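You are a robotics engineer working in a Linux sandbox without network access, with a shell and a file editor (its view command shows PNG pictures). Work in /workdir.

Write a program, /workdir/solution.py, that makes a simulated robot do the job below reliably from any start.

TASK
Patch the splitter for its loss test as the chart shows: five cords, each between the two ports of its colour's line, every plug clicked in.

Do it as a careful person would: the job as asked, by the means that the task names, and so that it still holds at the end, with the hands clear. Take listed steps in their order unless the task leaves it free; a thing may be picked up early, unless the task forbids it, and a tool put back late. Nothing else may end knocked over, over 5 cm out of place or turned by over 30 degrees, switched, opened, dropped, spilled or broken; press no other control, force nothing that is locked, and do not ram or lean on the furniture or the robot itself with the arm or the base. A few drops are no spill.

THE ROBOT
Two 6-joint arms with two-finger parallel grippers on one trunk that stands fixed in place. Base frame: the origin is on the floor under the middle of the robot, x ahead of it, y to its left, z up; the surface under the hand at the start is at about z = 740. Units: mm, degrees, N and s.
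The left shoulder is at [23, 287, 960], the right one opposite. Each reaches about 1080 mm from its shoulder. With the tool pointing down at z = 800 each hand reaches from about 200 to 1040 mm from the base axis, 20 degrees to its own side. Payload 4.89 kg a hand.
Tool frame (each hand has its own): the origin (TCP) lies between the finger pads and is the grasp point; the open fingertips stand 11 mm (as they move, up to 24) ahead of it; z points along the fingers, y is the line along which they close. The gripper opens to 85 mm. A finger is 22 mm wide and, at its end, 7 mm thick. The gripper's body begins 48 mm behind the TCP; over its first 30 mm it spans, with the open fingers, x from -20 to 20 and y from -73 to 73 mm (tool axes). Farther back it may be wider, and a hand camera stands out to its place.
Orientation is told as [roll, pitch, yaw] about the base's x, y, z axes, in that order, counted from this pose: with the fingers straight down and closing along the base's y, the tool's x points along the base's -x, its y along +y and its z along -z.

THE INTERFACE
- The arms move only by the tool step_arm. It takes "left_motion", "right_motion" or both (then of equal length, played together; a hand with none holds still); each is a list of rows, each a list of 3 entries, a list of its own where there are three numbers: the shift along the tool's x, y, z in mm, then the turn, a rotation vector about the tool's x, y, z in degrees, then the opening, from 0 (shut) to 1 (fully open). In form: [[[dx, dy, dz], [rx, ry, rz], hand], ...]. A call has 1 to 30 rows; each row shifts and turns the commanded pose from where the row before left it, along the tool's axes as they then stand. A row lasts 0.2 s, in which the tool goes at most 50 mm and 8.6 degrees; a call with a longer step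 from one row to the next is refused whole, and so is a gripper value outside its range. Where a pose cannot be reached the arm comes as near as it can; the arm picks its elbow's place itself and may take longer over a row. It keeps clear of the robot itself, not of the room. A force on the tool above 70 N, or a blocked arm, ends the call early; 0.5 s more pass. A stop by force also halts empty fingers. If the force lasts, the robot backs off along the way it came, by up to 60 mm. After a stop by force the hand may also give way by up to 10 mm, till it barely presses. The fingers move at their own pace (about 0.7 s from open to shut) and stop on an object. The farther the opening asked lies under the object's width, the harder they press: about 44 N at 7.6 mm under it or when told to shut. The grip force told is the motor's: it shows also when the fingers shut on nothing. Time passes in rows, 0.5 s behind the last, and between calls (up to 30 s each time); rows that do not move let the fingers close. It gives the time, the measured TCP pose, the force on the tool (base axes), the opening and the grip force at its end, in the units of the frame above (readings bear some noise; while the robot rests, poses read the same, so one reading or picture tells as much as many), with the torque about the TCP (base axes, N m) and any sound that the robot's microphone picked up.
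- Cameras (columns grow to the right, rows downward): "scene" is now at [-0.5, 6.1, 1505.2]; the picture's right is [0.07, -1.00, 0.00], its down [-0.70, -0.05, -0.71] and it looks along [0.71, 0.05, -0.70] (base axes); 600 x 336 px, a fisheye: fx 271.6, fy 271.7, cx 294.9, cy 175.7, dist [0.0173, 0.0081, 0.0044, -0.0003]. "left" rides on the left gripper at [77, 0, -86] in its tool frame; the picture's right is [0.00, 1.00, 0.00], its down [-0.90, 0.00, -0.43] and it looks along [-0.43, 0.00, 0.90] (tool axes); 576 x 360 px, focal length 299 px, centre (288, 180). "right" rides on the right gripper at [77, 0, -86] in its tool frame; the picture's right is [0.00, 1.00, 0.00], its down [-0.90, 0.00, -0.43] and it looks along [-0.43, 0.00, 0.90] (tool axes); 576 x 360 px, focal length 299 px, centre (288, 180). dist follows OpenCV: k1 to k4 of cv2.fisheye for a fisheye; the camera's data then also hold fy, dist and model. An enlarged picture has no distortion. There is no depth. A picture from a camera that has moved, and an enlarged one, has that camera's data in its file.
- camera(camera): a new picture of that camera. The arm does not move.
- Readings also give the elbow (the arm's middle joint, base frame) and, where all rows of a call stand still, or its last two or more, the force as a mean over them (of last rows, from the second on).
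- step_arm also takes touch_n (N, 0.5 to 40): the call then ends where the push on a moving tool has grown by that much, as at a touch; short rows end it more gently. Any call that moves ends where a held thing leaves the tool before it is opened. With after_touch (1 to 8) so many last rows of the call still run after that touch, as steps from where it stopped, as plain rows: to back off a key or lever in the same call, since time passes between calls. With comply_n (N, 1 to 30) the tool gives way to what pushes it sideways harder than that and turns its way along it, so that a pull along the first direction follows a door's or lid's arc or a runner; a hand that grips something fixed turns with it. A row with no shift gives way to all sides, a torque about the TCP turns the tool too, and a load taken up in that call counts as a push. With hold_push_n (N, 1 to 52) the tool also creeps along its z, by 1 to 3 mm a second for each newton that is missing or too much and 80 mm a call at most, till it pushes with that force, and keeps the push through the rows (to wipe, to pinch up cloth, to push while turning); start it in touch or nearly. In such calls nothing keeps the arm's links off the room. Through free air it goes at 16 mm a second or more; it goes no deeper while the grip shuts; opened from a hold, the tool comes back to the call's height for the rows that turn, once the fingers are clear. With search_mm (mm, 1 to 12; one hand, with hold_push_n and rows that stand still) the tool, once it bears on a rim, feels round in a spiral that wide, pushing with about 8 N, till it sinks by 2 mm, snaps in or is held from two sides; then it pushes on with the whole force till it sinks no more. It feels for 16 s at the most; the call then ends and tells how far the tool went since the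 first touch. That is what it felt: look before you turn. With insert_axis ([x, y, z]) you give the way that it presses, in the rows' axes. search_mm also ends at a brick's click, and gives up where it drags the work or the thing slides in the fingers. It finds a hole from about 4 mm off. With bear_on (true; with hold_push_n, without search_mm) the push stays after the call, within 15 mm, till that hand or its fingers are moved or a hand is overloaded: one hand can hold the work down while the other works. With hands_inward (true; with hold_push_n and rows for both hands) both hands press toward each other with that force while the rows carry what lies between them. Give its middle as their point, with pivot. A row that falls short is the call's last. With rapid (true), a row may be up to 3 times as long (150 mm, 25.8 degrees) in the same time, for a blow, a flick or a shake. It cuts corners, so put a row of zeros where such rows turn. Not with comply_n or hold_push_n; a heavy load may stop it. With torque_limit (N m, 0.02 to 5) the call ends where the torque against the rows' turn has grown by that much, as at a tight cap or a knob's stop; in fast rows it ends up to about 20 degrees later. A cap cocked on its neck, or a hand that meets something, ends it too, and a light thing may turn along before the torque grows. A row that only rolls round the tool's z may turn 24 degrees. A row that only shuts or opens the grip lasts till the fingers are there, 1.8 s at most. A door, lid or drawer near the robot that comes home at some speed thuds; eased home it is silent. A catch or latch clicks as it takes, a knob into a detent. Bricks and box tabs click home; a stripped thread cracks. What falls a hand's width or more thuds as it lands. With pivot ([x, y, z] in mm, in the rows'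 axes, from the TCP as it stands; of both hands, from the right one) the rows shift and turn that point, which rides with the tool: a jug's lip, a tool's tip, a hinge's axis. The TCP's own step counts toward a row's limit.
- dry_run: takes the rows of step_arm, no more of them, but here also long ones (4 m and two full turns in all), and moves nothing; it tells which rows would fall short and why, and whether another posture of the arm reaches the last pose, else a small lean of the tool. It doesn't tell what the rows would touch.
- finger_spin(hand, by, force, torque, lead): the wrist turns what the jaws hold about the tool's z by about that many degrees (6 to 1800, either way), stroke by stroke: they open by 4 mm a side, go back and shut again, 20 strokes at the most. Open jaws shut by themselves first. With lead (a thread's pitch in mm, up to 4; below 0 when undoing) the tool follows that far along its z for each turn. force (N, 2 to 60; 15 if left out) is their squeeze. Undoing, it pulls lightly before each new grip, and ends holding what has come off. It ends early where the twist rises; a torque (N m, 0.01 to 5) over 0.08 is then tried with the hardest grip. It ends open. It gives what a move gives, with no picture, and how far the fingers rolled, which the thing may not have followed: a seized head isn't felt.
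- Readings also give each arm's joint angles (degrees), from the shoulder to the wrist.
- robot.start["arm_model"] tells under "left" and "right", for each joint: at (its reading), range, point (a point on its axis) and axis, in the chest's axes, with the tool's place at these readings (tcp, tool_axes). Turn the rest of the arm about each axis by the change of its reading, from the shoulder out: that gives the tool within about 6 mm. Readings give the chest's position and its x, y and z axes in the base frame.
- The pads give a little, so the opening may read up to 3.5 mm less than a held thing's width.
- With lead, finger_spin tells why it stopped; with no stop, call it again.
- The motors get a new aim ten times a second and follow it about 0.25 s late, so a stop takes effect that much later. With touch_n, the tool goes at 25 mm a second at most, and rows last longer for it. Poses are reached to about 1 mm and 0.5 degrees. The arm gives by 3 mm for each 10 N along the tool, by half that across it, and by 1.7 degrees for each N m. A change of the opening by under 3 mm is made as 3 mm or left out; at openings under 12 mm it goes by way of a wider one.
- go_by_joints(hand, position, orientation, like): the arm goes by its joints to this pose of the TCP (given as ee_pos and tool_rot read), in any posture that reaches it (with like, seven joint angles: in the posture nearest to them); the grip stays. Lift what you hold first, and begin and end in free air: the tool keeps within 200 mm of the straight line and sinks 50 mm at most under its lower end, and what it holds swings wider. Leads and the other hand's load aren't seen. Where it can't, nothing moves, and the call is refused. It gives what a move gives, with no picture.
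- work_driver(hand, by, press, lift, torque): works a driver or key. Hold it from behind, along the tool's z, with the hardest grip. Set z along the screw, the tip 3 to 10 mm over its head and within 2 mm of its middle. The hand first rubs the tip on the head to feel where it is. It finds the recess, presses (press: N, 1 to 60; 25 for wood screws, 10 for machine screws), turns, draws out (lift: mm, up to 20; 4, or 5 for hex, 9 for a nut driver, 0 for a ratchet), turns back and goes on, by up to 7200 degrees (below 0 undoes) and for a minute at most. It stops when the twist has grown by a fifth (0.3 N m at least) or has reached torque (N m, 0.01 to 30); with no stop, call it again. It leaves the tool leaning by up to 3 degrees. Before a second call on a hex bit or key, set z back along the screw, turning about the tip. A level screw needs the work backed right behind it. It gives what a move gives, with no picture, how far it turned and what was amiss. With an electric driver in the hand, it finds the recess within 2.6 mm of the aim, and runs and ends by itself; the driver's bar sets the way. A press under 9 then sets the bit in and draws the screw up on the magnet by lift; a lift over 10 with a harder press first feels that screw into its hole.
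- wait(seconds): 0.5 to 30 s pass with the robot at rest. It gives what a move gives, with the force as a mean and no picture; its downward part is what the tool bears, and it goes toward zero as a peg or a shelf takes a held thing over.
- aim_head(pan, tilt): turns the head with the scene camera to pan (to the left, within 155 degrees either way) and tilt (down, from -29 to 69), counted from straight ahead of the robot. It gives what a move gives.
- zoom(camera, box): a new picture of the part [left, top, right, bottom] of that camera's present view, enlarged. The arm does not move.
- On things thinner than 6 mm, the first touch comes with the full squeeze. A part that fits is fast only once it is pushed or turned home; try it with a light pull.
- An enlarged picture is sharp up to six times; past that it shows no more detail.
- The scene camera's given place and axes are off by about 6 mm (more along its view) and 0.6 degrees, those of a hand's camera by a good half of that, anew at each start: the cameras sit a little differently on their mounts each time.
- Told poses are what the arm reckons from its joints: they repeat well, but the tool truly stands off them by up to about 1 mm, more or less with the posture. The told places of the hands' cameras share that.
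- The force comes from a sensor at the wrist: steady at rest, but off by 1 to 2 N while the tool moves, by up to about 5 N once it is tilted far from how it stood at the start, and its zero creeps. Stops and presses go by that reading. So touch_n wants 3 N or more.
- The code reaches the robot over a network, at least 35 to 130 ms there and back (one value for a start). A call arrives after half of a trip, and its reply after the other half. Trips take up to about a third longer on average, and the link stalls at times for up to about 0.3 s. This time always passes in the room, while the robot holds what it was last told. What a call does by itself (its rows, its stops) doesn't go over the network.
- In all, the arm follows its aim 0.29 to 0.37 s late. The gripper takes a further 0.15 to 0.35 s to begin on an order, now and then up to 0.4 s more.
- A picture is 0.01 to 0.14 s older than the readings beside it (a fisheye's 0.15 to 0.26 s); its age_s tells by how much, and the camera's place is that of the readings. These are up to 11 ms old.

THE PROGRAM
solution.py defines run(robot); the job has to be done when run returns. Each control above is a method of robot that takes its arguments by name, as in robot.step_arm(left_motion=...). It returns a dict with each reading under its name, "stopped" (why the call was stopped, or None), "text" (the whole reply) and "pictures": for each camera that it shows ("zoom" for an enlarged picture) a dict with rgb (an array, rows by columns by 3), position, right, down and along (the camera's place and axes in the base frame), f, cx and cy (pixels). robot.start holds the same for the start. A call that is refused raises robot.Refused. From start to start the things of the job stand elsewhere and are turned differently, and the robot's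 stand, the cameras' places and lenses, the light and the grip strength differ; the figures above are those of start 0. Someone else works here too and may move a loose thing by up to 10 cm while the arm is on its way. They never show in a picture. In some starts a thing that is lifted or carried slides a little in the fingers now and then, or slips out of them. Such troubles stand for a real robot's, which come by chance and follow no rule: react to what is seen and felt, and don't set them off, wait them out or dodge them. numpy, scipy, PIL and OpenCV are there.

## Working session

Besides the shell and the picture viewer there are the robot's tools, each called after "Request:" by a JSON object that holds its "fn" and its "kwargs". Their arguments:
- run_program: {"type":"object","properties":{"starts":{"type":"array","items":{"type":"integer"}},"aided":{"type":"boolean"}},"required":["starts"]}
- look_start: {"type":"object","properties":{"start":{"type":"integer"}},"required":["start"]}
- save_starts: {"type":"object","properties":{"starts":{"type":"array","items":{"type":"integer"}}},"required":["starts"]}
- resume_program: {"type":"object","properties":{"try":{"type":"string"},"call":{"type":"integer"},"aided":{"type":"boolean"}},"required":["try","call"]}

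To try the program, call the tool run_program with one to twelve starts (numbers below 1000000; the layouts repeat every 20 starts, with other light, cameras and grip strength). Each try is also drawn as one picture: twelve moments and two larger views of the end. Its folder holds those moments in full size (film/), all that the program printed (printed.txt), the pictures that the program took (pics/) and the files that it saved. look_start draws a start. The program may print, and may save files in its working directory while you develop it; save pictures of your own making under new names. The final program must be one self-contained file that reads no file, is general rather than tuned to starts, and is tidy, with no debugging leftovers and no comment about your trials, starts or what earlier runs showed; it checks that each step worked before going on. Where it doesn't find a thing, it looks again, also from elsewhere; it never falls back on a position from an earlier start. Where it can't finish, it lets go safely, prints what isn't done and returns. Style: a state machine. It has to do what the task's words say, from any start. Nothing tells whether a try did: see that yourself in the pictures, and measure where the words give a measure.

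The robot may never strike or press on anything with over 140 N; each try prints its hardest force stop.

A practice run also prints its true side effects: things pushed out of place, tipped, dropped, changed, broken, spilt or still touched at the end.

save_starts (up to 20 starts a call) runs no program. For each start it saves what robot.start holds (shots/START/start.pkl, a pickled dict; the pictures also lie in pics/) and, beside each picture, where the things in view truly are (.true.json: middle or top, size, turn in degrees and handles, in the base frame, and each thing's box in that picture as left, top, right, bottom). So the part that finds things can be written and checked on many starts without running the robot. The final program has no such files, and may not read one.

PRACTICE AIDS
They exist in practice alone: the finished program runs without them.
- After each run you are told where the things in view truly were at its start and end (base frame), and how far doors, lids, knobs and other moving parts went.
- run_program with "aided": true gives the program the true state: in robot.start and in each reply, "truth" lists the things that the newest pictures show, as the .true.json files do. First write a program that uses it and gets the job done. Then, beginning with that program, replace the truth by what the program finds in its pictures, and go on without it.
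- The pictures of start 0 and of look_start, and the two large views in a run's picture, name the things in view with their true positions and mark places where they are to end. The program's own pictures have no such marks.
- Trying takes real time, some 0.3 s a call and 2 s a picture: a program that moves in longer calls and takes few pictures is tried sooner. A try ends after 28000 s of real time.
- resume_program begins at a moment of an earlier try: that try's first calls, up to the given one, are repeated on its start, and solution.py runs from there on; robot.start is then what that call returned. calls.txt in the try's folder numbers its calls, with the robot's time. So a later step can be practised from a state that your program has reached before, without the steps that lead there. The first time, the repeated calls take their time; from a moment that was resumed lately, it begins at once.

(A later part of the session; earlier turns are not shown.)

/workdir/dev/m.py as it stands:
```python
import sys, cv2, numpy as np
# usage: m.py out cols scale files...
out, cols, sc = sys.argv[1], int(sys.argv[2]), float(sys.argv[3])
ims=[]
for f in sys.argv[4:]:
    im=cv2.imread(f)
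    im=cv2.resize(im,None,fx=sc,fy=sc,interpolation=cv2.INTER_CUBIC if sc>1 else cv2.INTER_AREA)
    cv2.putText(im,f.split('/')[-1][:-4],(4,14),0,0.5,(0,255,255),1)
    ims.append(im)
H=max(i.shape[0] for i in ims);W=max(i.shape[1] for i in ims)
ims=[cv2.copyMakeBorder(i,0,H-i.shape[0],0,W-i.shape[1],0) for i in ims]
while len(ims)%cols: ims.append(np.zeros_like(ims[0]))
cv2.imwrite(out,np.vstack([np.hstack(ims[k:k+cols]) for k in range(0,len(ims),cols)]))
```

Request:
{"fn": "run_program", "kwargs": {"starts": [20,21,22,23,24,25,26,27,28,29,30,31], "aided": true}}

```text
start 20: the program ran to its end; ended at 4 s after 6 calls; force stops 0; side effects: none; picture: runs/008_start20/film.png
truly, at the start (base frame, mm): yellow test cord middle [622.0, 73.0, 742.0]; yellow cord plug middle [741.0, 79.0, 744.0], turned -100.0 degrees; yellow cord plug middle [732.0, 28.0, 744.0], turned -100.0 degrees; blue test cord middle [598.0, -170.0, 742.0]; blue cord plug middle [701.0, -111.0, 744.0], turned -73.0 degrees; blue cord plug middle [716.0, -161.0, 744.0], turned -73.0 degrees; orange test cord middle [672.0, 181.0, 742.0]; orange cord plug middle [787.0, 170.0, 744.0], turned -108.0 degrees; orange cord plug middle [771.0, 120.0, 744.0], turned -108.0 degrees; green test cord middle [687.0, -203.0, 742.0]; green cord plug middle [793.0, -150.0, 744.0], turned -81.0 degrees; green cord plug middle [802.0, -201.0, 744.0], turned -81.0 degrees; brown test cord middle [681.0, -108.0, 742.0]; brown cord plug middle [780.0, -47.0, 744.0], turned -69.0 degrees; brown cord plug middle [797.0, -96.0, 744.0], turned -70.0 degrees
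truly, at the end (base frame, mm): yellow test cord middle [622.0, 73.0, 742.0]; yellow cord plug middle [741.0, 79.0, 744.0], turned -100.0 degrees; yellow cord plug middle [732.0, 28.0, 744.0], turned -100.0 degrees; blue test cord middle [598.0, -170.0, 742.0]; blue cord plug middle [701.0, -111.0, 744.0], turned -73.0 degrees; blue cord plug middle [716.0, -161.0, 744.0], turned -73.0 degrees; orange test cord middle [672.0, 181.0, 742.0]; orange cord plug middle [787.0, 170.0, 744.0], turned -108.0 degrees; orange cord plug middle [771.0, 120.0, 744.0], turned -108.0 degrees; green test cord middle [687.0, -203.0, 742.0]; green cord plug middle [793.0, -150.0, 744.0], turned -81.0 degrees; green cord plug middle [802.0, -201.0, 744.0], turned -81.0 degrees; brown test cord middle [681.0, -108.0, 742.0]; brown cord plug middle [780.0, -47.0, 744.0], turned -69.0 degrees; brown cord plug middle [797.0, -96.0, 744.0], turned -70.0 degrees; folded blue t-shirt middle [606.0, 659.0, 788.0], turned -90.0 degrees

start 21: the program ran to its end; ended at 4 s after 6 calls; force stops 0; side effects: none; picture: runs/008_start21/film.png
truly, at the start (base frame, mm): yellow test cord middle [427.0, 184.0, 742.0]; yellow cord plug middle [538.0, 227.0, 744.0], turned -82.0 degrees; yellow cord plug middle [546.0, 176.0, 744.0], turned -82.0 degrees; blue test cord middle [423.0, -41.0, 742.0]; blue cord plug middle [540.0, -10.0, 744.0], turned -90.0 degrees; blue cord plug middle [538.0, -62.0, 744.0], turned -89.0 degrees; orange test cord middle [470.0, 377.0, 742.0]; orange cord plug middle [586.0, 373.0, 744.0], turned -105.0 degrees; orange cord plug middle [573.0, 323.0, 744.0], turned -105.0 degrees; green test cord middle [465.0, -69.0, 743.0]; green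 cord plug middle [575.0, -104.0, 744.0], turned -120.0 degrees; green cord plug middle [550.0, -149.0, 744.0], turned -120.0 degrees; brown test cord middle [471.0, 84.0, 742.0]; brown cord plug middle [585.0, 106.0, 744.0], turned -92.0 degrees; brown cord plug middle [584.0, 54.0, 744.0], turned -92.0 degrees; patching chart middle [897.0, 20.0, 873.0], turned -91.0 degrees
truly, at the end (base frame, mm): yellow test cord middle [427.0, 184.0, 742.0]; yellow cord plug middle [538.0, 227.0, 744.0], turned -82.0 degrees; yellow cord plug middle [546.0, 176.0, 744.0], turned -82.0 degrees; blue test cord middle [423.0, -41.0, 742.0]; blue cord plug middle [540.0, -10.0, 744.0], turned -90.0 degrees; blue cord plug middle [538.0, -62.0, 744.0], turned -89.0 degrees; orange test cord middle [470.0, 377.0, 742.0]; orange cord plug middle [586.0, 373.0, 744.0], turned -105.0 degrees; orange cord plug middle [573.0, 323.0, 744.0], turned -105.0 degrees; green test cord middle [465.0, -69.0, 743.0]; green cord plug middle [575.0, -104.0, 744.0], turned -120.0 degrees; green cord plug middle [550.0, -149.0, 744.0], turned -120.0 degrees; brown test cord middle [471.0, 84.0, 742.0]; brown cord plug middle [585.0, 106.0, 744.0], turned -92.0 degrees; brown cord plug middle [584.0, 54.0, 744.0], turned -92.0 degrees; teal sample bobbin middle [480.0, -475.0, 758.0], turned 180.0 degrees

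start 22: the program ran to its end; ended at 4 s after 6 calls; force stops 0; side effects: none; picture: runs/008_start22/film.png
truly, at the start (base frame, mm): yellow test cord middle [550.0, 168.0, 742.0]; yellow cord plug middle [669.0, 166.0, 744.0], turned -104.0 degrees; yellow cord plug middle [657.0, 115.0, 744.0], turned -104.0 degrees; blue test cord middle [541.0, -50.0, 742.0]; blue cord plug middle [660.0, -58.0, 744.0], turned -106.0 degrees; blue cord plug middle [645.0, -108.0, 744.0], turned -106.0 degrees; orange test cord middle [551.0, 292.0, 742.0]; orange cord plug middle [664.0, 320.0, 744.0], turned -89.0 degrees; orange cord plug middle [665.0, 268.0, 744.0], turned -89.0 degrees; green test cord middle [545.0, -217.0, 742.0]; green cord plug middle [657.0, -184.0, 744.0], turned -86.0 degrees; green cord plug middle [660.0, -236.0, 744.0], turned -86.0 degrees; brown test cord middle [574.0, -21.0, 743.0]; brown cord plug middle [674.0, 36.0, 744.0], turned -74.0 degrees; brown cord plug middle [690.0, -14.0, 744.0], turned -74.0 degrees
truly, at the end (base frame, mm): yellow test cord middle [550.0, 168.0, 742.0]; yellow cord plug middle [669.0, 166.0, 744.0], turned -104.0 degrees; yellow cord plug middle [657.0, 115.0, 744.0], turned -104.0 degrees; blue test cord middle [541.0, -50.0, 742.0]; blue cord plug middle [660.0, -58.0, 744.0], turned -106.0 degrees; blue cord plug middle [645.0, -108.0, 744.0], turned -106.0 degrees; orange test cord middle [551.0, 292.0, 742.0]; orange cord plug middle [664.0, 320.0, 744.0], turned -89.0 degrees; orange cord plug middle [665.0, 268.0, 744.0], turned -89.0 degrees; green test cord middle [545.0, -217.0, 742.0]; green cord plug middle [657.0, -184.0, 744.0], turned -86.0 degrees; green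 cord plug middle [660.0, -236.0, 744.0], turned -86.0 degrees; brown test cord middle [574.0, -21.0, 743.0]; brown cord plug middle [674.0, 36.0, 744.0], turned -74.0 degrees; brown cord plug middle [690.0, -14.0, 744.0], turned -74.0 degrees; teal sample bobbin middle [580.0, -525.0, 758.0], turned 180.0 degrees

start 23: the program ran to its end; ended at 4 s after 6 calls; force stops 0; side effects: none; picture: runs/008_start23/film.png
truly, at the start (base frame, mm): yellow test cord middle [678.0, 105.0, 742.0]; yellow cord plug middle [790.0, 145.0, 744.0], turned -83.0 degrees; yellow cord plug middle [796.0, 94.0, 744.0], turned -83.0 degrees; blue test cord middle [624.0, -90.0, 742.0]; blue cord plug middle [742.0, -106.0, 744.0], turned -110.0 degrees; blue cord plug middle [724.0, -155.0, 744.0], turned -110.0 degrees; orange test cord middle [572.0, 56.0, 743.0]; orange cord plug middle [681.0, 99.0, 744.0], turned -78.0 degrees; orange cord plug middle [687.0, 48.0, 744.0], turned -79.0 degrees; green test cord middle [633.0, -180.0, 742.0]; green cord plug middle [742.0, -221.0, 744.0], turned -123.0 degrees; green cord plug middle [713.0, -264.0, 744.0], turned -123.0 degrees; brown test cord middle [639.0, 6.0, 742.0]; brown cord plug middle [755.0, 3.0, 744.0], turned -104.0 degrees; brown cord plug middle [742.0, -47.0, 744.0], turned -104.0 degrees
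truly, at the end (base frame, mm): yellow test cord middle [678.0, 105.0, 742.0]; yellow cord plug middle [790.0, 145.0, 744.0], turned -83.0 degrees; yellow cord plug middle [796.0, 94.0, 744.0], turned -83.0 degrees; blue test cord middle [624.0, -90.0, 742.0]; blue cord plug middle [742.0, -106.0, 744.0], turned -110.0 degrees; blue cord plug middle [724.0, -155.0, 744.0], turned -110.0 degrees; orange test cord middle [572.0, 56.0, 743.0]; orange cord plug middle [681.0, 99.0, 744.0], turned -78.0 degrees; orange cord plug middle [687.0, 48.0, 744.0], turned -79.0 degrees; green test cord middle [633.0, -180.0, 742.0]; green cord plug middle [742.0, -221.0, 744.0], turned -123.0 degrees; green cord plug middle [713.0, -264.0, 744.0], turned -123.0 degrees; brown test cord middle [639.0, 6.0, 742.0]; brown cord plug middle [755.0, 3.0, 744.0], turned -104.0 degrees; brown cord plug middle [742.0, -47.0, 744.0], turned -104.0 degrees; teal sample bobbin middle [680.0, -575.0, 758.0], turned 180.0 degrees

start 24: the program ran to its end; ended at 4 s after 6 calls; force stops 0; side effects: none; picture: runs/008_start24/film.png
truly, at the start (base frame, mm): yellow test cord middle [562.0, 84.0, 742.0]; yellow cord plug middle [679.0, 106.0, 744.0], turned -92.0 degrees; yellow cord plug middle [678.0, 54.0, 744.0], turned -92.0 degrees; blue test cord middle [603.0, -86.0, 743.0]; blue cord plug middle [718.0, -102.0, 744.0], turned -111.0 degrees; blue cord plug middle [703.0, -153.0, 744.0], turned -111.0 degrees; orange test cord middle [520.0, 180.0, 742.0]; orange cord plug middle [621.0, 236.0, 744.0], turned -74.0 degrees; orange cord plug middle [636.0, 186.0, 744.0], turned -74.0 degrees; green test cord middle [486.0, -221.0, 742.0]; green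 cord plug middle [587.0, -164.0, 744.0], turned -73.0 degrees; green cord plug middle [602.0, -214.0, 744.0], turned -73.0 degrees; brown test cord middle [539.0, -14.0, 743.0]; brown cord plug middle [654.0, 9.0, 744.0], turned -92.0 degrees; brown cord plug middle [651.0, -41.0, 744.0], turned -93.0 degrees
truly, at the end (base frame, mm): yellow test cord middle [562.0, 84.0, 742.0]; yellow cord plug middle [679.0, 106.0, 744.0], turned -92.0 degrees; yellow cord plug middle [678.0, 54.0, 744.0], turned -92.0 degrees; blue test cord middle [603.0, -86.0, 743.0]; blue cord plug middle [718.0, -102.0, 744.0], turned -111.0 degrees; blue cord plug middle [703.0, -153.0, 744.0], turned -111.0 degrees; orange test cord middle [520.0, 180.0, 742.0]; orange cord plug middle [621.0, 236.0, 744.0], turned -74.0 degrees; orange cord plug middle [636.0, 186.0, 744.0], turned -74.0 degrees; green test cord middle [486.0, -221.0, 742.0]; green cord plug middle [587.0, -164.0, 744.0], turned -73.0 degrees; green cord plug middle [602.0, -214.0, 744.0], turned -73.0 degrees; brown test cord middle [539.0, -14.0, 743.0]; brown cord plug middle [654.0, 9.0, 744.0], turned -92.0 degrees; brown cord plug middle [651.0, -41.0, 744.0], turned -93.0 degrees; teal sample bobbin middle [580.0, -575.0, 758.0], turned 180.0 degrees

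start 25: the program ran to its end; ended at 4 s after 6 calls; force stops 0; side effects: none; picture: runs/008_start25/film.png
truly, at the start (base frame, mm): yellow test cord middle [461.0, 124.0, 742.0]; yellow cord plug middle [577.0, 95.0, 744.0], turned -117.0 degrees; yellow cord plug middle [554.0, 48.0, 744.0], turned -117.0 degrees; blue test cord middle [478.0, -78.0, 742.0]; blue cord plug middle [596.0, -91.0, 744.0], turned -109.0 degrees; blue cord plug middle [579.0, -141.0, 744.0], turned -109.0 degrees; orange test cord middle [529.0, 286.0, 742.0]; orange cord plug middle [642.0, 259.0, 744.0], turned -116.0 degrees; orange cord plug middle [619.0, 212.0, 744.0], turned -116.0 degrees; green test cord middle [525.0, -237.0, 742.0]; green cord plug middle [633.0, -194.0, 744.0], turned -81.0 degrees; green cord plug middle [641.0, -245.0, 744.0], turned -81.0 degrees; brown test cord middle [545.0, 0.0, 742.0]; brown cord plug middle [653.0, 49.0, 744.0], turned -82.0 degrees; brown cord plug middle [660.0, -2.0, 744.0], turned -82.0 degrees; patching chart middle [954.0, -114.0, 873.0], turned -92.0 degrees
truly, at the end (base frame, mm): yellow test cord middle [461.0, 124.0, 742.0]; yellow cord plug middle [577.0, 95.0, 744.0], turned -117.0 degrees; yellow cord plug middle [554.0, 48.0, 744.0], turned -117.0 degrees; blue test cord middle [478.0, -78.0, 742.0]; blue cord plug middle [596.0, -91.0, 744.0], turned -109.0 degrees; blue cord plug middle [579.0, -141.0, 744.0], turned -109.0 degrees; orange test cord middle [529.0, 286.0, 742.0]; orange cord plug middle [642.0, 259.0, 744.0], turned -116.0 degrees; orange cord plug middle [619.0, 212.0, 744.0], turned -116.0 degrees; green test cord middle [525.0, -237.0, 742.0]; green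 cord plug middle [633.0, -194.0, 744.0], turned -81.0 degrees; green cord plug middle [641.0, -245.0, 744.0], turned -81.0 degrees; brown test cord middle [545.0, 0.0, 742.0]; brown cord plug middle [653.0, 49.0, 744.0], turned -82.0 degrees; brown cord plug middle [660.0, -2.0, 744.0], turned -82.0 degrees; teal sample bobbin middle [530.0, -575.0, 758.0], turned 180.0 degrees

start 26: the program ran to its end; ended at 4 s after 6 calls; force stops 0; side effects: none; picture: runs/008_start26/film.png
truly, at the start (base frame, mm): yellow test cord middle [598.0, -1.0, 742.0]; yellow cord plug middle [717.0, 10.0, 744.0], turned -97.0 degrees; yellow cord plug middle [710.0, -42.0, 744.0], turned -97.0 degrees; blue test cord middle [548.0, -164.0, 743.0]; blue cord plug middle [666.0, -180.0, 744.0], turned -111.0 degrees; blue cord plug middle [648.0, -229.0, 744.0], turned -110.0 degrees; orange test cord middle [510.0, 88.0, 742.0]; orange cord plug middle [622.0, 119.0, 744.0], turned -87.0 degrees; orange cord plug middle [625.0, 67.0, 744.0], turned -87.0 degrees; green test cord middle [496.0, -295.0, 742.0]; green cord plug middle [608.0, -264.0, 744.0], turned -87.0 degrees; green cord plug middle [611.0, -316.0, 744.0], turned -87.0 degrees; brown test cord middle [515.0, -146.0, 743.0]; brown cord plug middle [615.0, -87.0, 744.0], turned -73.0 degrees; brown cord plug middle [631.0, -136.0, 744.0], turned -74.0 degrees
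truly, at the end (base frame, mm): yellow test cord middle [598.0, -1.0, 742.0]; yellow cord plug middle [717.0, 10.0, 744.0], turned -97.0 degrees; yellow cord plug middle [710.0, -42.0, 744.0], turned -97.0 degrees; blue test cord middle [548.0, -164.0, 743.0]; blue cord plug middle [666.0, -180.0, 744.0], turned -111.0 degrees; blue cord plug middle [648.0, -229.0, 744.0], turned -110.0 degrees; orange test cord middle [510.0, 88.0, 742.0]; orange cord plug middle [622.0, 119.0, 744.0], turned -87.0 degrees; orange cord plug middle [625.0, 67.0, 744.0], turned -87.0 degrees; green test cord middle [496.0, -295.0, 742.0]; green cord plug middle [608.0, -264.0, 744.0], turned -87.0 degrees; green cord plug middle [611.0, -316.0, 744.0], turned -87.0 degrees; brown test cord middle [515.0, -146.0, 743.0]; brown cord plug middle [615.0, -87.0, 744.0], turned -73.0 degrees; brown cord plug middle [631.0, -136.0, 744.0], turned -74.0 degrees; folded blue t-shirt middle [506.0, 609.0, 788.0], turned -90.0 degrees

start 27: the program ran to its end; ended at 4 s after 6 calls; force stops 0; side effects: none; picture: runs/008_start27/film.png
truly, at the start (base frame, mm): yellow test cord middle [506.0, 40.0, 743.0]; yellow cord plug middle [609.0, 90.0, 744.0], turned -79.0 degrees; yellow cord plug middle [629.0, 40.0, 744.0], turned -80.0 degrees; blue test cord middle [504.0, -214.0, 743.0]; blue cord plug middle [602.0, -145.0, 744.0], turned -67.0 degrees; blue cord plug middle [620.0, -191.0, 745.0], turned -69.0 degrees; orange test cord middle [500.0, 145.0, 742.0]; orange cord plug middle [591.0, 217.0, 744.0], turned -64.0 degrees; orange cord plug middle [613.0, 170.0, 744.0], turned -64.0 degrees; green test cord middle [514.0, -227.0, 743.0]; green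 cord plug middle [632.0, -240.0, 744.0], turned -111.0 degrees; green cord plug middle [610.0, -291.0, 744.0], turned -105.0 degrees; brown test cord middle [483.0, -13.0, 743.0]; brown cord plug middle [598.0, -31.0, 744.0], turned -111.0 degrees; brown cord plug middle [579.0, -79.0, 744.0], turned -112.0 degrees
truly, at the end (base frame, mm): yellow test cord middle [506.0, 40.0, 743.0]; yellow cord plug middle [609.0, 90.0, 744.0], turned -79.0 degrees; yellow cord plug middle [629.0, 40.0, 744.0], turned -80.0 degrees; blue test cord middle [504.0, -214.0, 743.0]; blue cord plug middle [602.0, -145.0, 744.0], turned -67.0 degrees; blue cord plug middle [620.0, -191.0, 745.0], turned -69.0 degrees; orange test cord middle [500.0, 145.0, 742.0]; orange cord plug middle [591.0, 217.0, 744.0], turned -64.0 degrees; orange cord plug middle [613.0, 170.0, 744.0], turned -64.0 degrees; green test cord middle [514.0, -227.0, 743.0]; green cord plug middle [632.0, -240.0, 744.0], turned -111.0 degrees; green cord plug middle [610.0, -291.0, 744.0], turned -105.0 degrees; brown test cord middle [483.0, -13.0, 743.0]; brown cord plug middle [598.0, -31.0, 744.0], turned -111.0 degrees; brown cord plug middle [579.0, -79.0, 744.0], turned -112.0 degrees; teal sample bobbin middle [530.0, -625.0, 758.0], turned 180.0 degrees

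start 28: the program ran to its end; ended at 4 s after 6 calls; force stops 0; side effects: none; picture: runs/008_start28/film.png
truly, at the start (base frame, mm): yellow test cord middle [483.0, 102.0, 743.0]; yellow cord plug middle [595.0, 156.0, 744.0], turned -74.0 degrees; yellow cord plug middle [594.0, 105.0, 744.0], turned -74.0 degrees; blue test cord middle [492.0, -58.0, 743.0]; blue cord plug middle [604.0, -18.0, 744.0], turned -84.0 degrees; blue cord plug middle [610.0, -69.0, 744.0], turned -85.0 degrees; orange test cord middle [544.0, 329.0, 742.0]; orange cord plug middle [660.0, 336.0, 744.0], turned -99.0 degrees; orange cord plug middle [652.0, 285.0, 744.0], turned -99.0 degrees; green test cord middle [517.0, -116.0, 743.0]; green cord plug middle [626.0, -153.0, 744.0], turned -120.0 degrees; green cord plug middle [602.0, -197.0, 744.0], turned -123.0 degrees; brown test cord middle [536.0, 44.0, 743.0]; brown cord plug middle [649.0, 69.0, 744.0], turned -90.0 degrees; brown cord plug middle [650.0, 17.0, 744.0], turned -90.0 degrees
truly, at the end (base frame, mm): yellow test cord middle [483.0, 102.0, 743.0]; yellow cord plug middle [595.0, 156.0, 744.0], turned -74.0 degrees; yellow cord plug middle [594.0, 105.0, 744.0], turned -74.0 degrees; blue test cord middle [492.0, -58.0, 743.0]; blue cord plug middle [604.0, -18.0, 744.0], turned -84.0 degrees; blue cord plug middle [610.0, -69.0, 744.0], turned -85.0 degrees; orange test cord middle [544.0, 329.0, 742.0]; orange cord plug middle [660.0, 336.0, 744.0], turned -99.0 degrees; orange cord plug middle [652.0, 285.0, 744.0], turned -99.0 degrees; green test cord middle [517.0, -116.0, 743.0]; green cord plug middle [626.0, -153.0, 744.0], turned -120.0 degrees; green cord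 plug middle [602.0, -197.0, 744.0], turned -123.0 degrees; brown test cord middle [536.0, 44.0, 743.0]; brown cord plug middle [649.0, 69.0, 744.0], turned -90.0 degrees; brown cord plug middle [650.0, 17.0, 744.0], turned -90.0 degrees; teal sample bobbin middle [530.0, -525.0, 758.0], turned -180.0 degrees

start 29: the program ran to its end; ended at 4 s after 6 calls; force stops 0; side effects: none; picture: runs/008_start29/film.png
truly, at the start (base frame, mm): yellow test cord middle [609.0, 8.0, 742.0]; yellow cord plug middle [726.0, 29.0, 744.0], turned -93.0 degrees; yellow cord plug middle [724.0, -23.0, 744.0], turned -93.0 degrees; blue test cord middle [532.0, -101.0, 742.0]; blue cord plug middle [651.0, -114.0, 744.0], turned -109.0 degrees; blue cord plug middle [634.0, -163.0, 744.0], turned -109.0 degrees; orange test cord middle [587.0, 81.0, 742.0]; orange cord plug middle [691.0, 132.0, 744.0], turned -77.0 degrees; orange cord plug middle [703.0, 81.0, 744.0], turned -77.0 degrees; green test cord middle [620.0, -287.0, 742.0]; green cord plug middle [715.0, -220.0, 744.0], turned -67.0 degrees; green cord plug middle [735.0, -268.0, 744.0], turned -67.0 degrees; brown test cord middle [641.0, -174.0, 742.0]; brown cord plug middle [749.0, -131.0, 744.0], turned -81.0 degrees; brown cord plug middle [757.0, -182.0, 744.0], turned -81.0 degrees
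truly, at the end (base frame, mm): yellow test cord middle [609.0, 8.0, 742.0]; yellow cord plug middle [726.0, 29.0, 744.0], turned -93.0 degrees; yellow cord plug middle [724.0, -23.0, 744.0], turned -93.0 degrees; blue test cord middle [532.0, -101.0, 742.0]; blue cord plug middle [651.0, -114.0, 744.0], turned -109.0 degrees; blue cord plug middle [634.0, -163.0, 744.0], turned -109.0 degrees; orange test cord middle [587.0, 81.0, 742.0]; orange cord plug middle [691.0, 132.0, 744.0], turned -77.0 degrees; orange cord plug middle [703.0, 81.0, 744.0], turned -77.0 degrees; green test cord middle [620.0, -287.0, 742.0]; green cord plug middle [715.0, -220.0, 744.0], turned -67.0 degrees; green cord plug middle [735.0, -268.0, 744.0], turned -67.0 degrees; brown test cord middle [641.0, -174.0, 742.0]; brown cord plug middle [749.0, -131.0, 744.0], turned -81.0 degrees; brown cord plug middle [757.0, -182.0, 744.0], turned -81.0 degrees; folded blue t-shirt middle [556.0, 609.0, 788.0], turned -90.0 degrees

start 30: the program ran to its end; ended at 4 s after 6 calls; force stops 0; side effects: none; picture: runs/008_start30/film.png
truly, at the start (base frame, mm): yellow test cord middle [509.0, 88.0, 742.0]; yellow cord plug middle [627.0, 108.0, 744.0], turned -89.0 degrees; yellow cord plug middle [623.0, 62.0, 744.0], turned -97.0 degrees; blue test cord middle [524.0, -56.0, 742.0]; blue cord plug middle [642.0, -73.0, 744.0], turned -111.0 degrees; blue cord plug middle [623.0, -122.0, 744.0], turned -111.0 degrees; orange test cord middle [562.0, 166.0, 742.0]; orange cord plug middle [657.0, 238.0, 744.0], turned -64.0 degrees; orange cord plug middle [673.0, 188.0, 744.0], turned -65.0 degrees; green test cord middle [588.0, -211.0, 742.0]; green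 cord plug middle [704.0, -205.0, 744.0], turned -100.0 degrees; green cord plug middle [695.0, -257.0, 744.0], turned -100.0 degrees; brown test cord middle [583.0, 25.0, 742.0]; brown cord plug middle [699.0, 22.0, 744.0], turned -105.0 degrees; brown cord plug middle [686.0, -28.0, 744.0], turned -105.0 degrees
truly, at the end (base frame, mm): yellow test cord middle [509.0, 88.0, 742.0]; yellow cord plug middle [627.0, 108.0, 744.0], turned -89.0 degrees; yellow cord plug middle [623.0, 62.0, 744.0], turned -97.0 degrees; blue test cord middle [524.0, -56.0, 742.0]; blue cord plug middle [642.0, -73.0, 744.0], turned -111.0 degrees; blue cord plug middle [623.0, -122.0, 744.0], turned -111.0 degrees; orange test cord middle [562.0, 166.0, 742.0]; orange cord plug middle [657.0, 238.0, 744.0], turned -64.0 degrees; orange cord plug middle [673.0, 188.0, 744.0], turned -65.0 degrees; green test cord middle [588.0, -211.0, 742.0]; green cord plug middle [704.0, -205.0, 744.0], turned -100.0 degrees; green cord plug middle [695.0, -257.0, 744.0], turned -100.0 degrees; brown test cord middle [583.0, 25.0, 742.0]; brown cord plug middle [699.0, 22.0, 744.0], turned -105.0 degrees; brown cord plug middle [686.0, -28.0, 744.0], turned -105.0 degrees; teal sample bobbin middle [580.0, -575.0, 758.0], turned 180.0 degrees

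start 31: the program ran to its end; ended at 4 s after 6 calls; force stops 0; side effects: none; picture: runs/008_start31/film.png
truly, at the start (base frame, mm): yellow test cord middle [452.0, 4.0, 742.0]; yellow cord plug middle [571.0, 0.0, 744.0], turned -104.0 degrees; yellow cord plug middle [558.0, -50.0, 744.0], turned -104.0 degrees; blue test cord middle [483.0, -203.0, 742.0]; blue cord plug middle [602.0, -192.0, 744.0], turned -97.0 degrees; blue cord plug middle [595.0, -243.0, 744.0], turned -97.0 degrees; orange test cord middle [535.0, 104.0, 742.0]; orange cord plug middle [635.0, 163.0, 744.0], turned -73.0 degrees; orange cord plug middle [651.0, 113.0, 744.0], turned -73.0 degrees; green test cord middle [526.0, -304.0, 742.0]; green cord plug middle [642.0, -300.0, 744.0], turned -101.0 degrees; green cord plug middle [632.0, -351.0, 744.0], turned -101.0 degrees; brown test cord middle [498.0, -102.0, 742.0]; brown cord plug middle [612.0, -82.0, 744.0], turned -93.0 degrees; brown cord plug middle [610.0, -134.0, 744.0], turned -93.0 degrees; brown sample bobbin middle [615.0, -675.0, 758.0], turned 180.0 degrees
truly, at the end (base frame, mm): yellow test cord middle [452.0, 4.0, 742.0]; yellow cord plug middle [571.0, 0.0, 744.0], turned -104.0 degrees; yellow cord plug middle [558.0, -50.0, 744.0], turned -104.0 degrees; blue test cord middle [483.0, -203.0, 742.0]; blue cord plug middle [602.0, -192.0, 744.0], turned -97.0 degrees; blue cord plug middle [595.0, -243.0, 744.0], turned -97.0 degrees; orange test cord middle [535.0, 104.0, 742.0]; orange cord plug middle [635.0, 163.0, 744.0], turned -73.0 degrees; orange cord plug middle [651.0, 113.0, 744.0], turned -73.0 degrees; green test cord middle [526.0, -304.0, 742.0]; green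 cord plug middle [642.0, -300.0, 744.0], turned -101.0 degrees; green cord plug middle [632.0, -351.0, 744.0], turned -101.0 degrees; brown test cord middle [498.0, -102.0, 742.0]; brown cord plug middle [612.0, -82.0, 744.0], turned -93.0 degrees; brown cord plug middle [610.0, -134.0, 744.0], turned -93.0 degrees; folded blue t-shirt middle [456.0, 609.0, 788.0], turned -90.0 degrees
```

```bash
cd /workdir; ls runs/008_start20 runs/008_start20/pics | tr '\n' ' '; python3 dev/m.py v/a.png 3 1 runs/008_start2[1578]/pics/003_zoom.png  runs/008_start2[03]/pics/003_zoom.png
```

```text
runs/008_start20: calls.txt film film.png pics printed.txt solution.py truth.json  runs/008_start20/pics: 000_left.json 000_left.png 000_right.json 000_right.png 000_scene.json 000_scene.png 003_scene.json 003_scene.png 004_zoom.json 004_zoom.png 005_zoom.json 005_zoom.png 006_zoom.json 006_zoom.png [ WARN:0@0.008] global loadsave.cpp:275 findDecoder imread_('runs/008_start2[1578]/pics/003_zoom.png'): can't open/read file: check file path/integrity
Traceback (most recent call last):
  File "/workdir/dev/m.py", line 7, in <module>
    im=cv2.resize(im,None,fx=sc,fy=sc,interpolation=cv2.INTER_CUBIC if sc>1 else cv2.INTER_AREA)
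cv2.error: OpenCV(4.12.0) /io/opencv/modules/imgproc/src/resize.cpp:4208: error: (-215:Assertion failed) !ssize.empty() in function 'resize'
```

View /workdir/v/a.png

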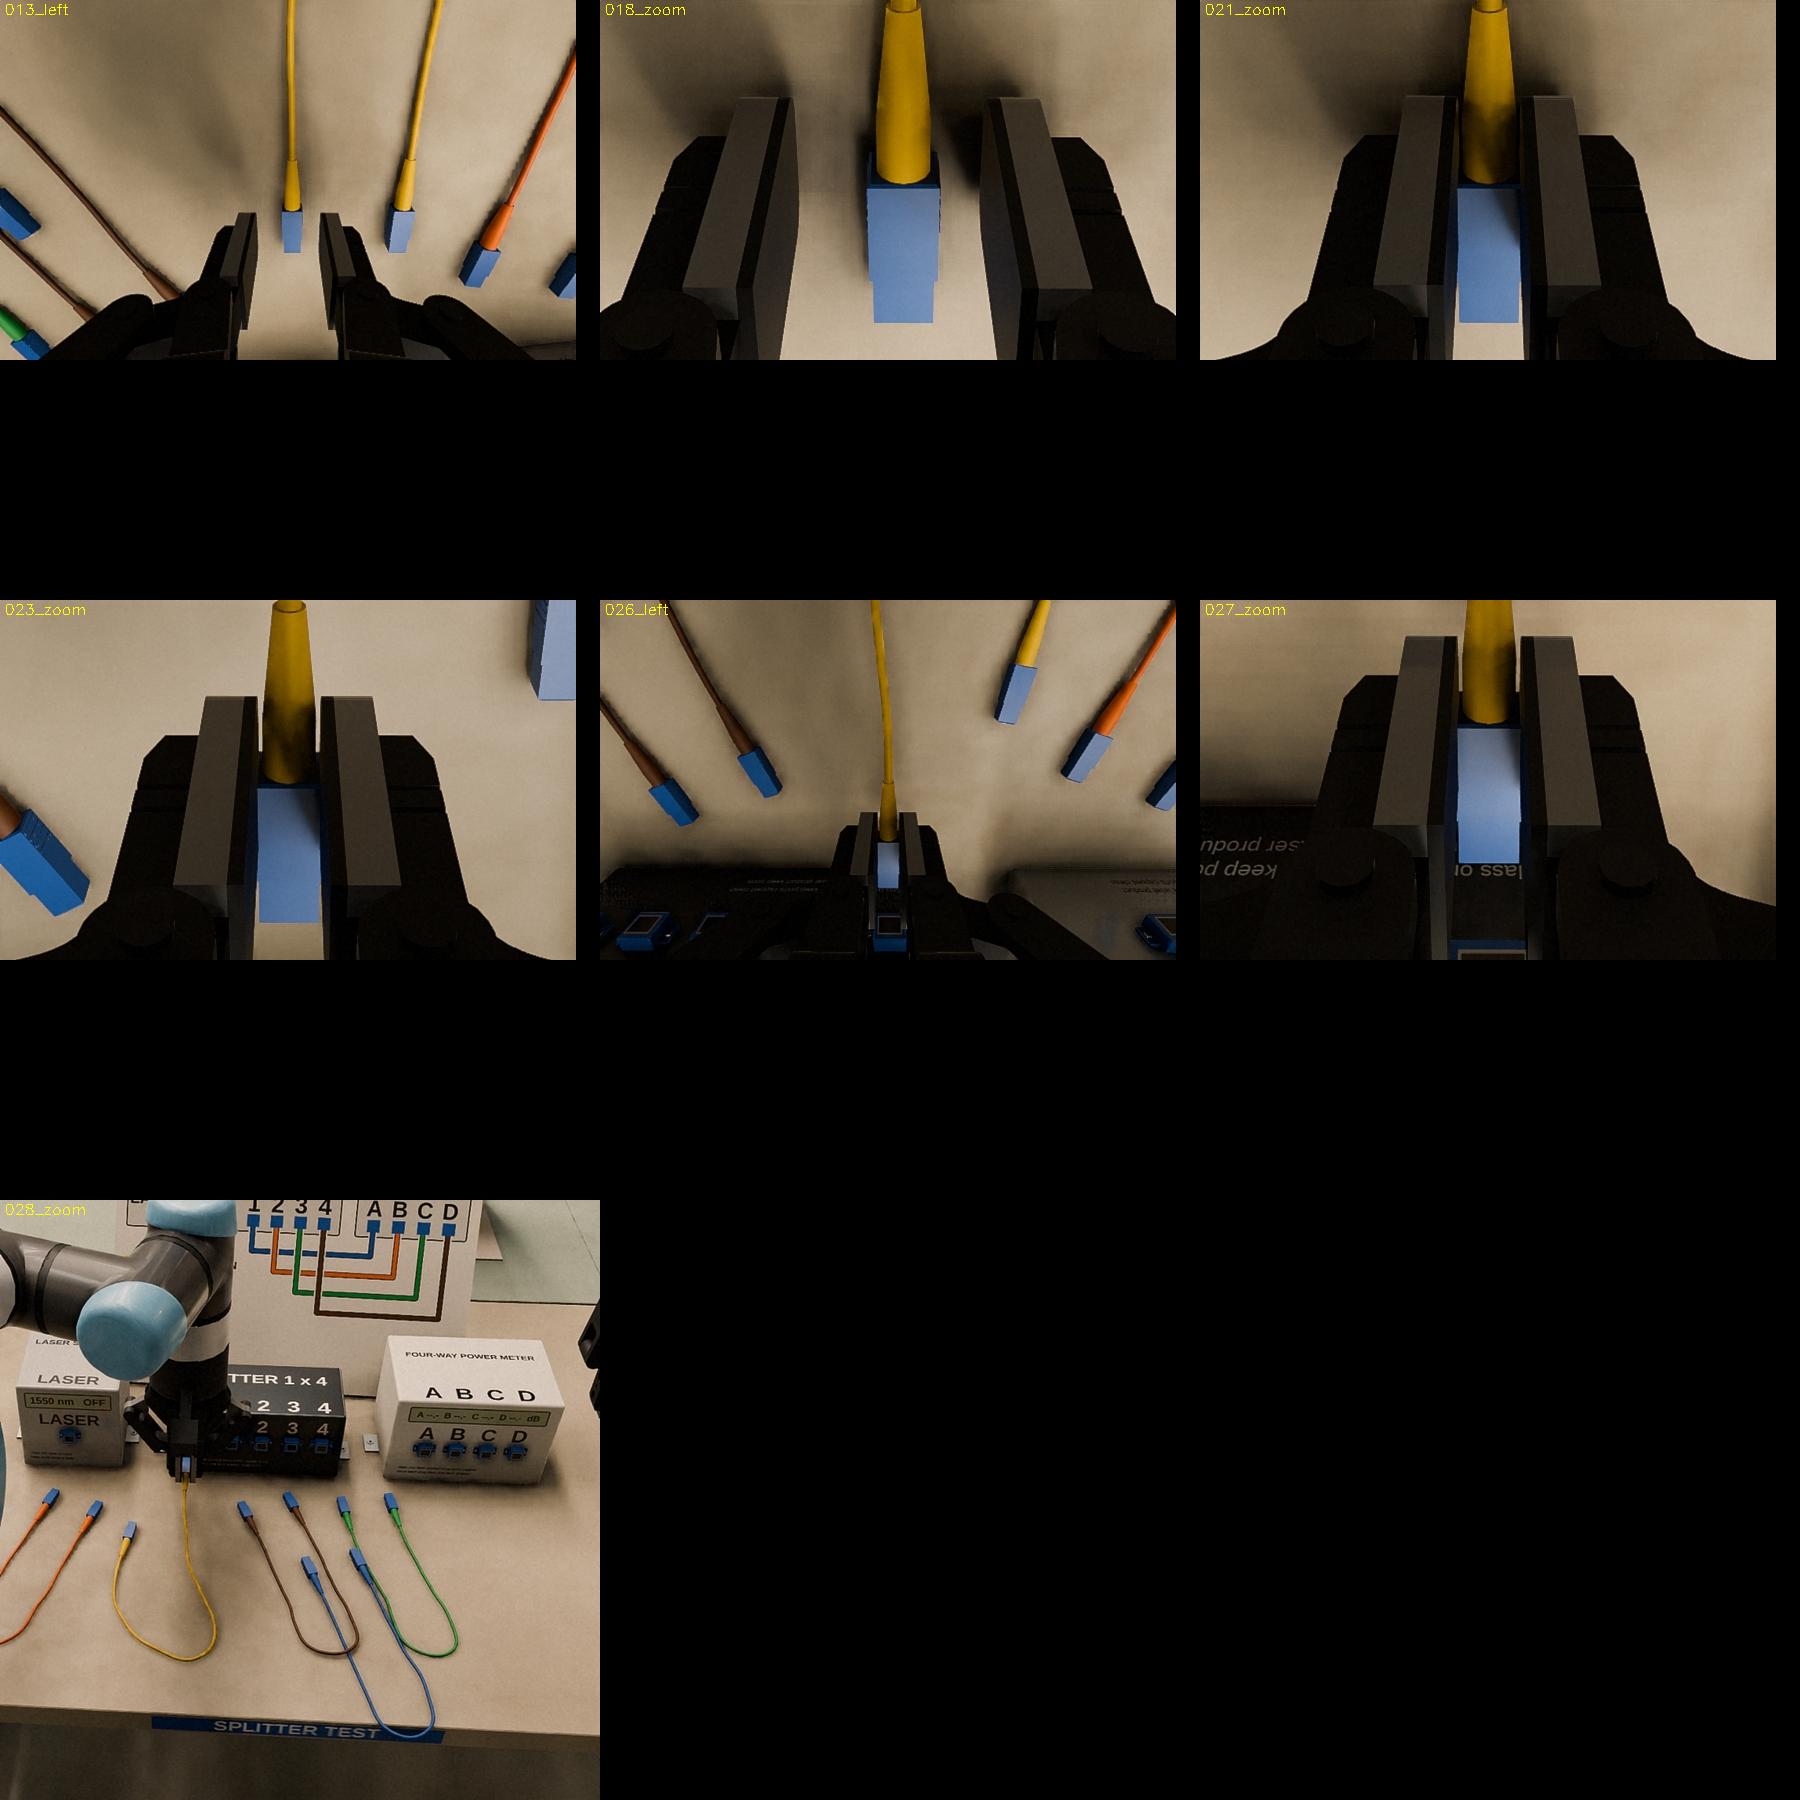

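```bash
cd /workdir; rm v/a.png; python3 dev/m.py v/a.png 3 1 runs/008_start2[1578]/pics/004_zoom.png  runs/008_start2[03]/pics/004_zoom.png
```

```text
(no output)
```

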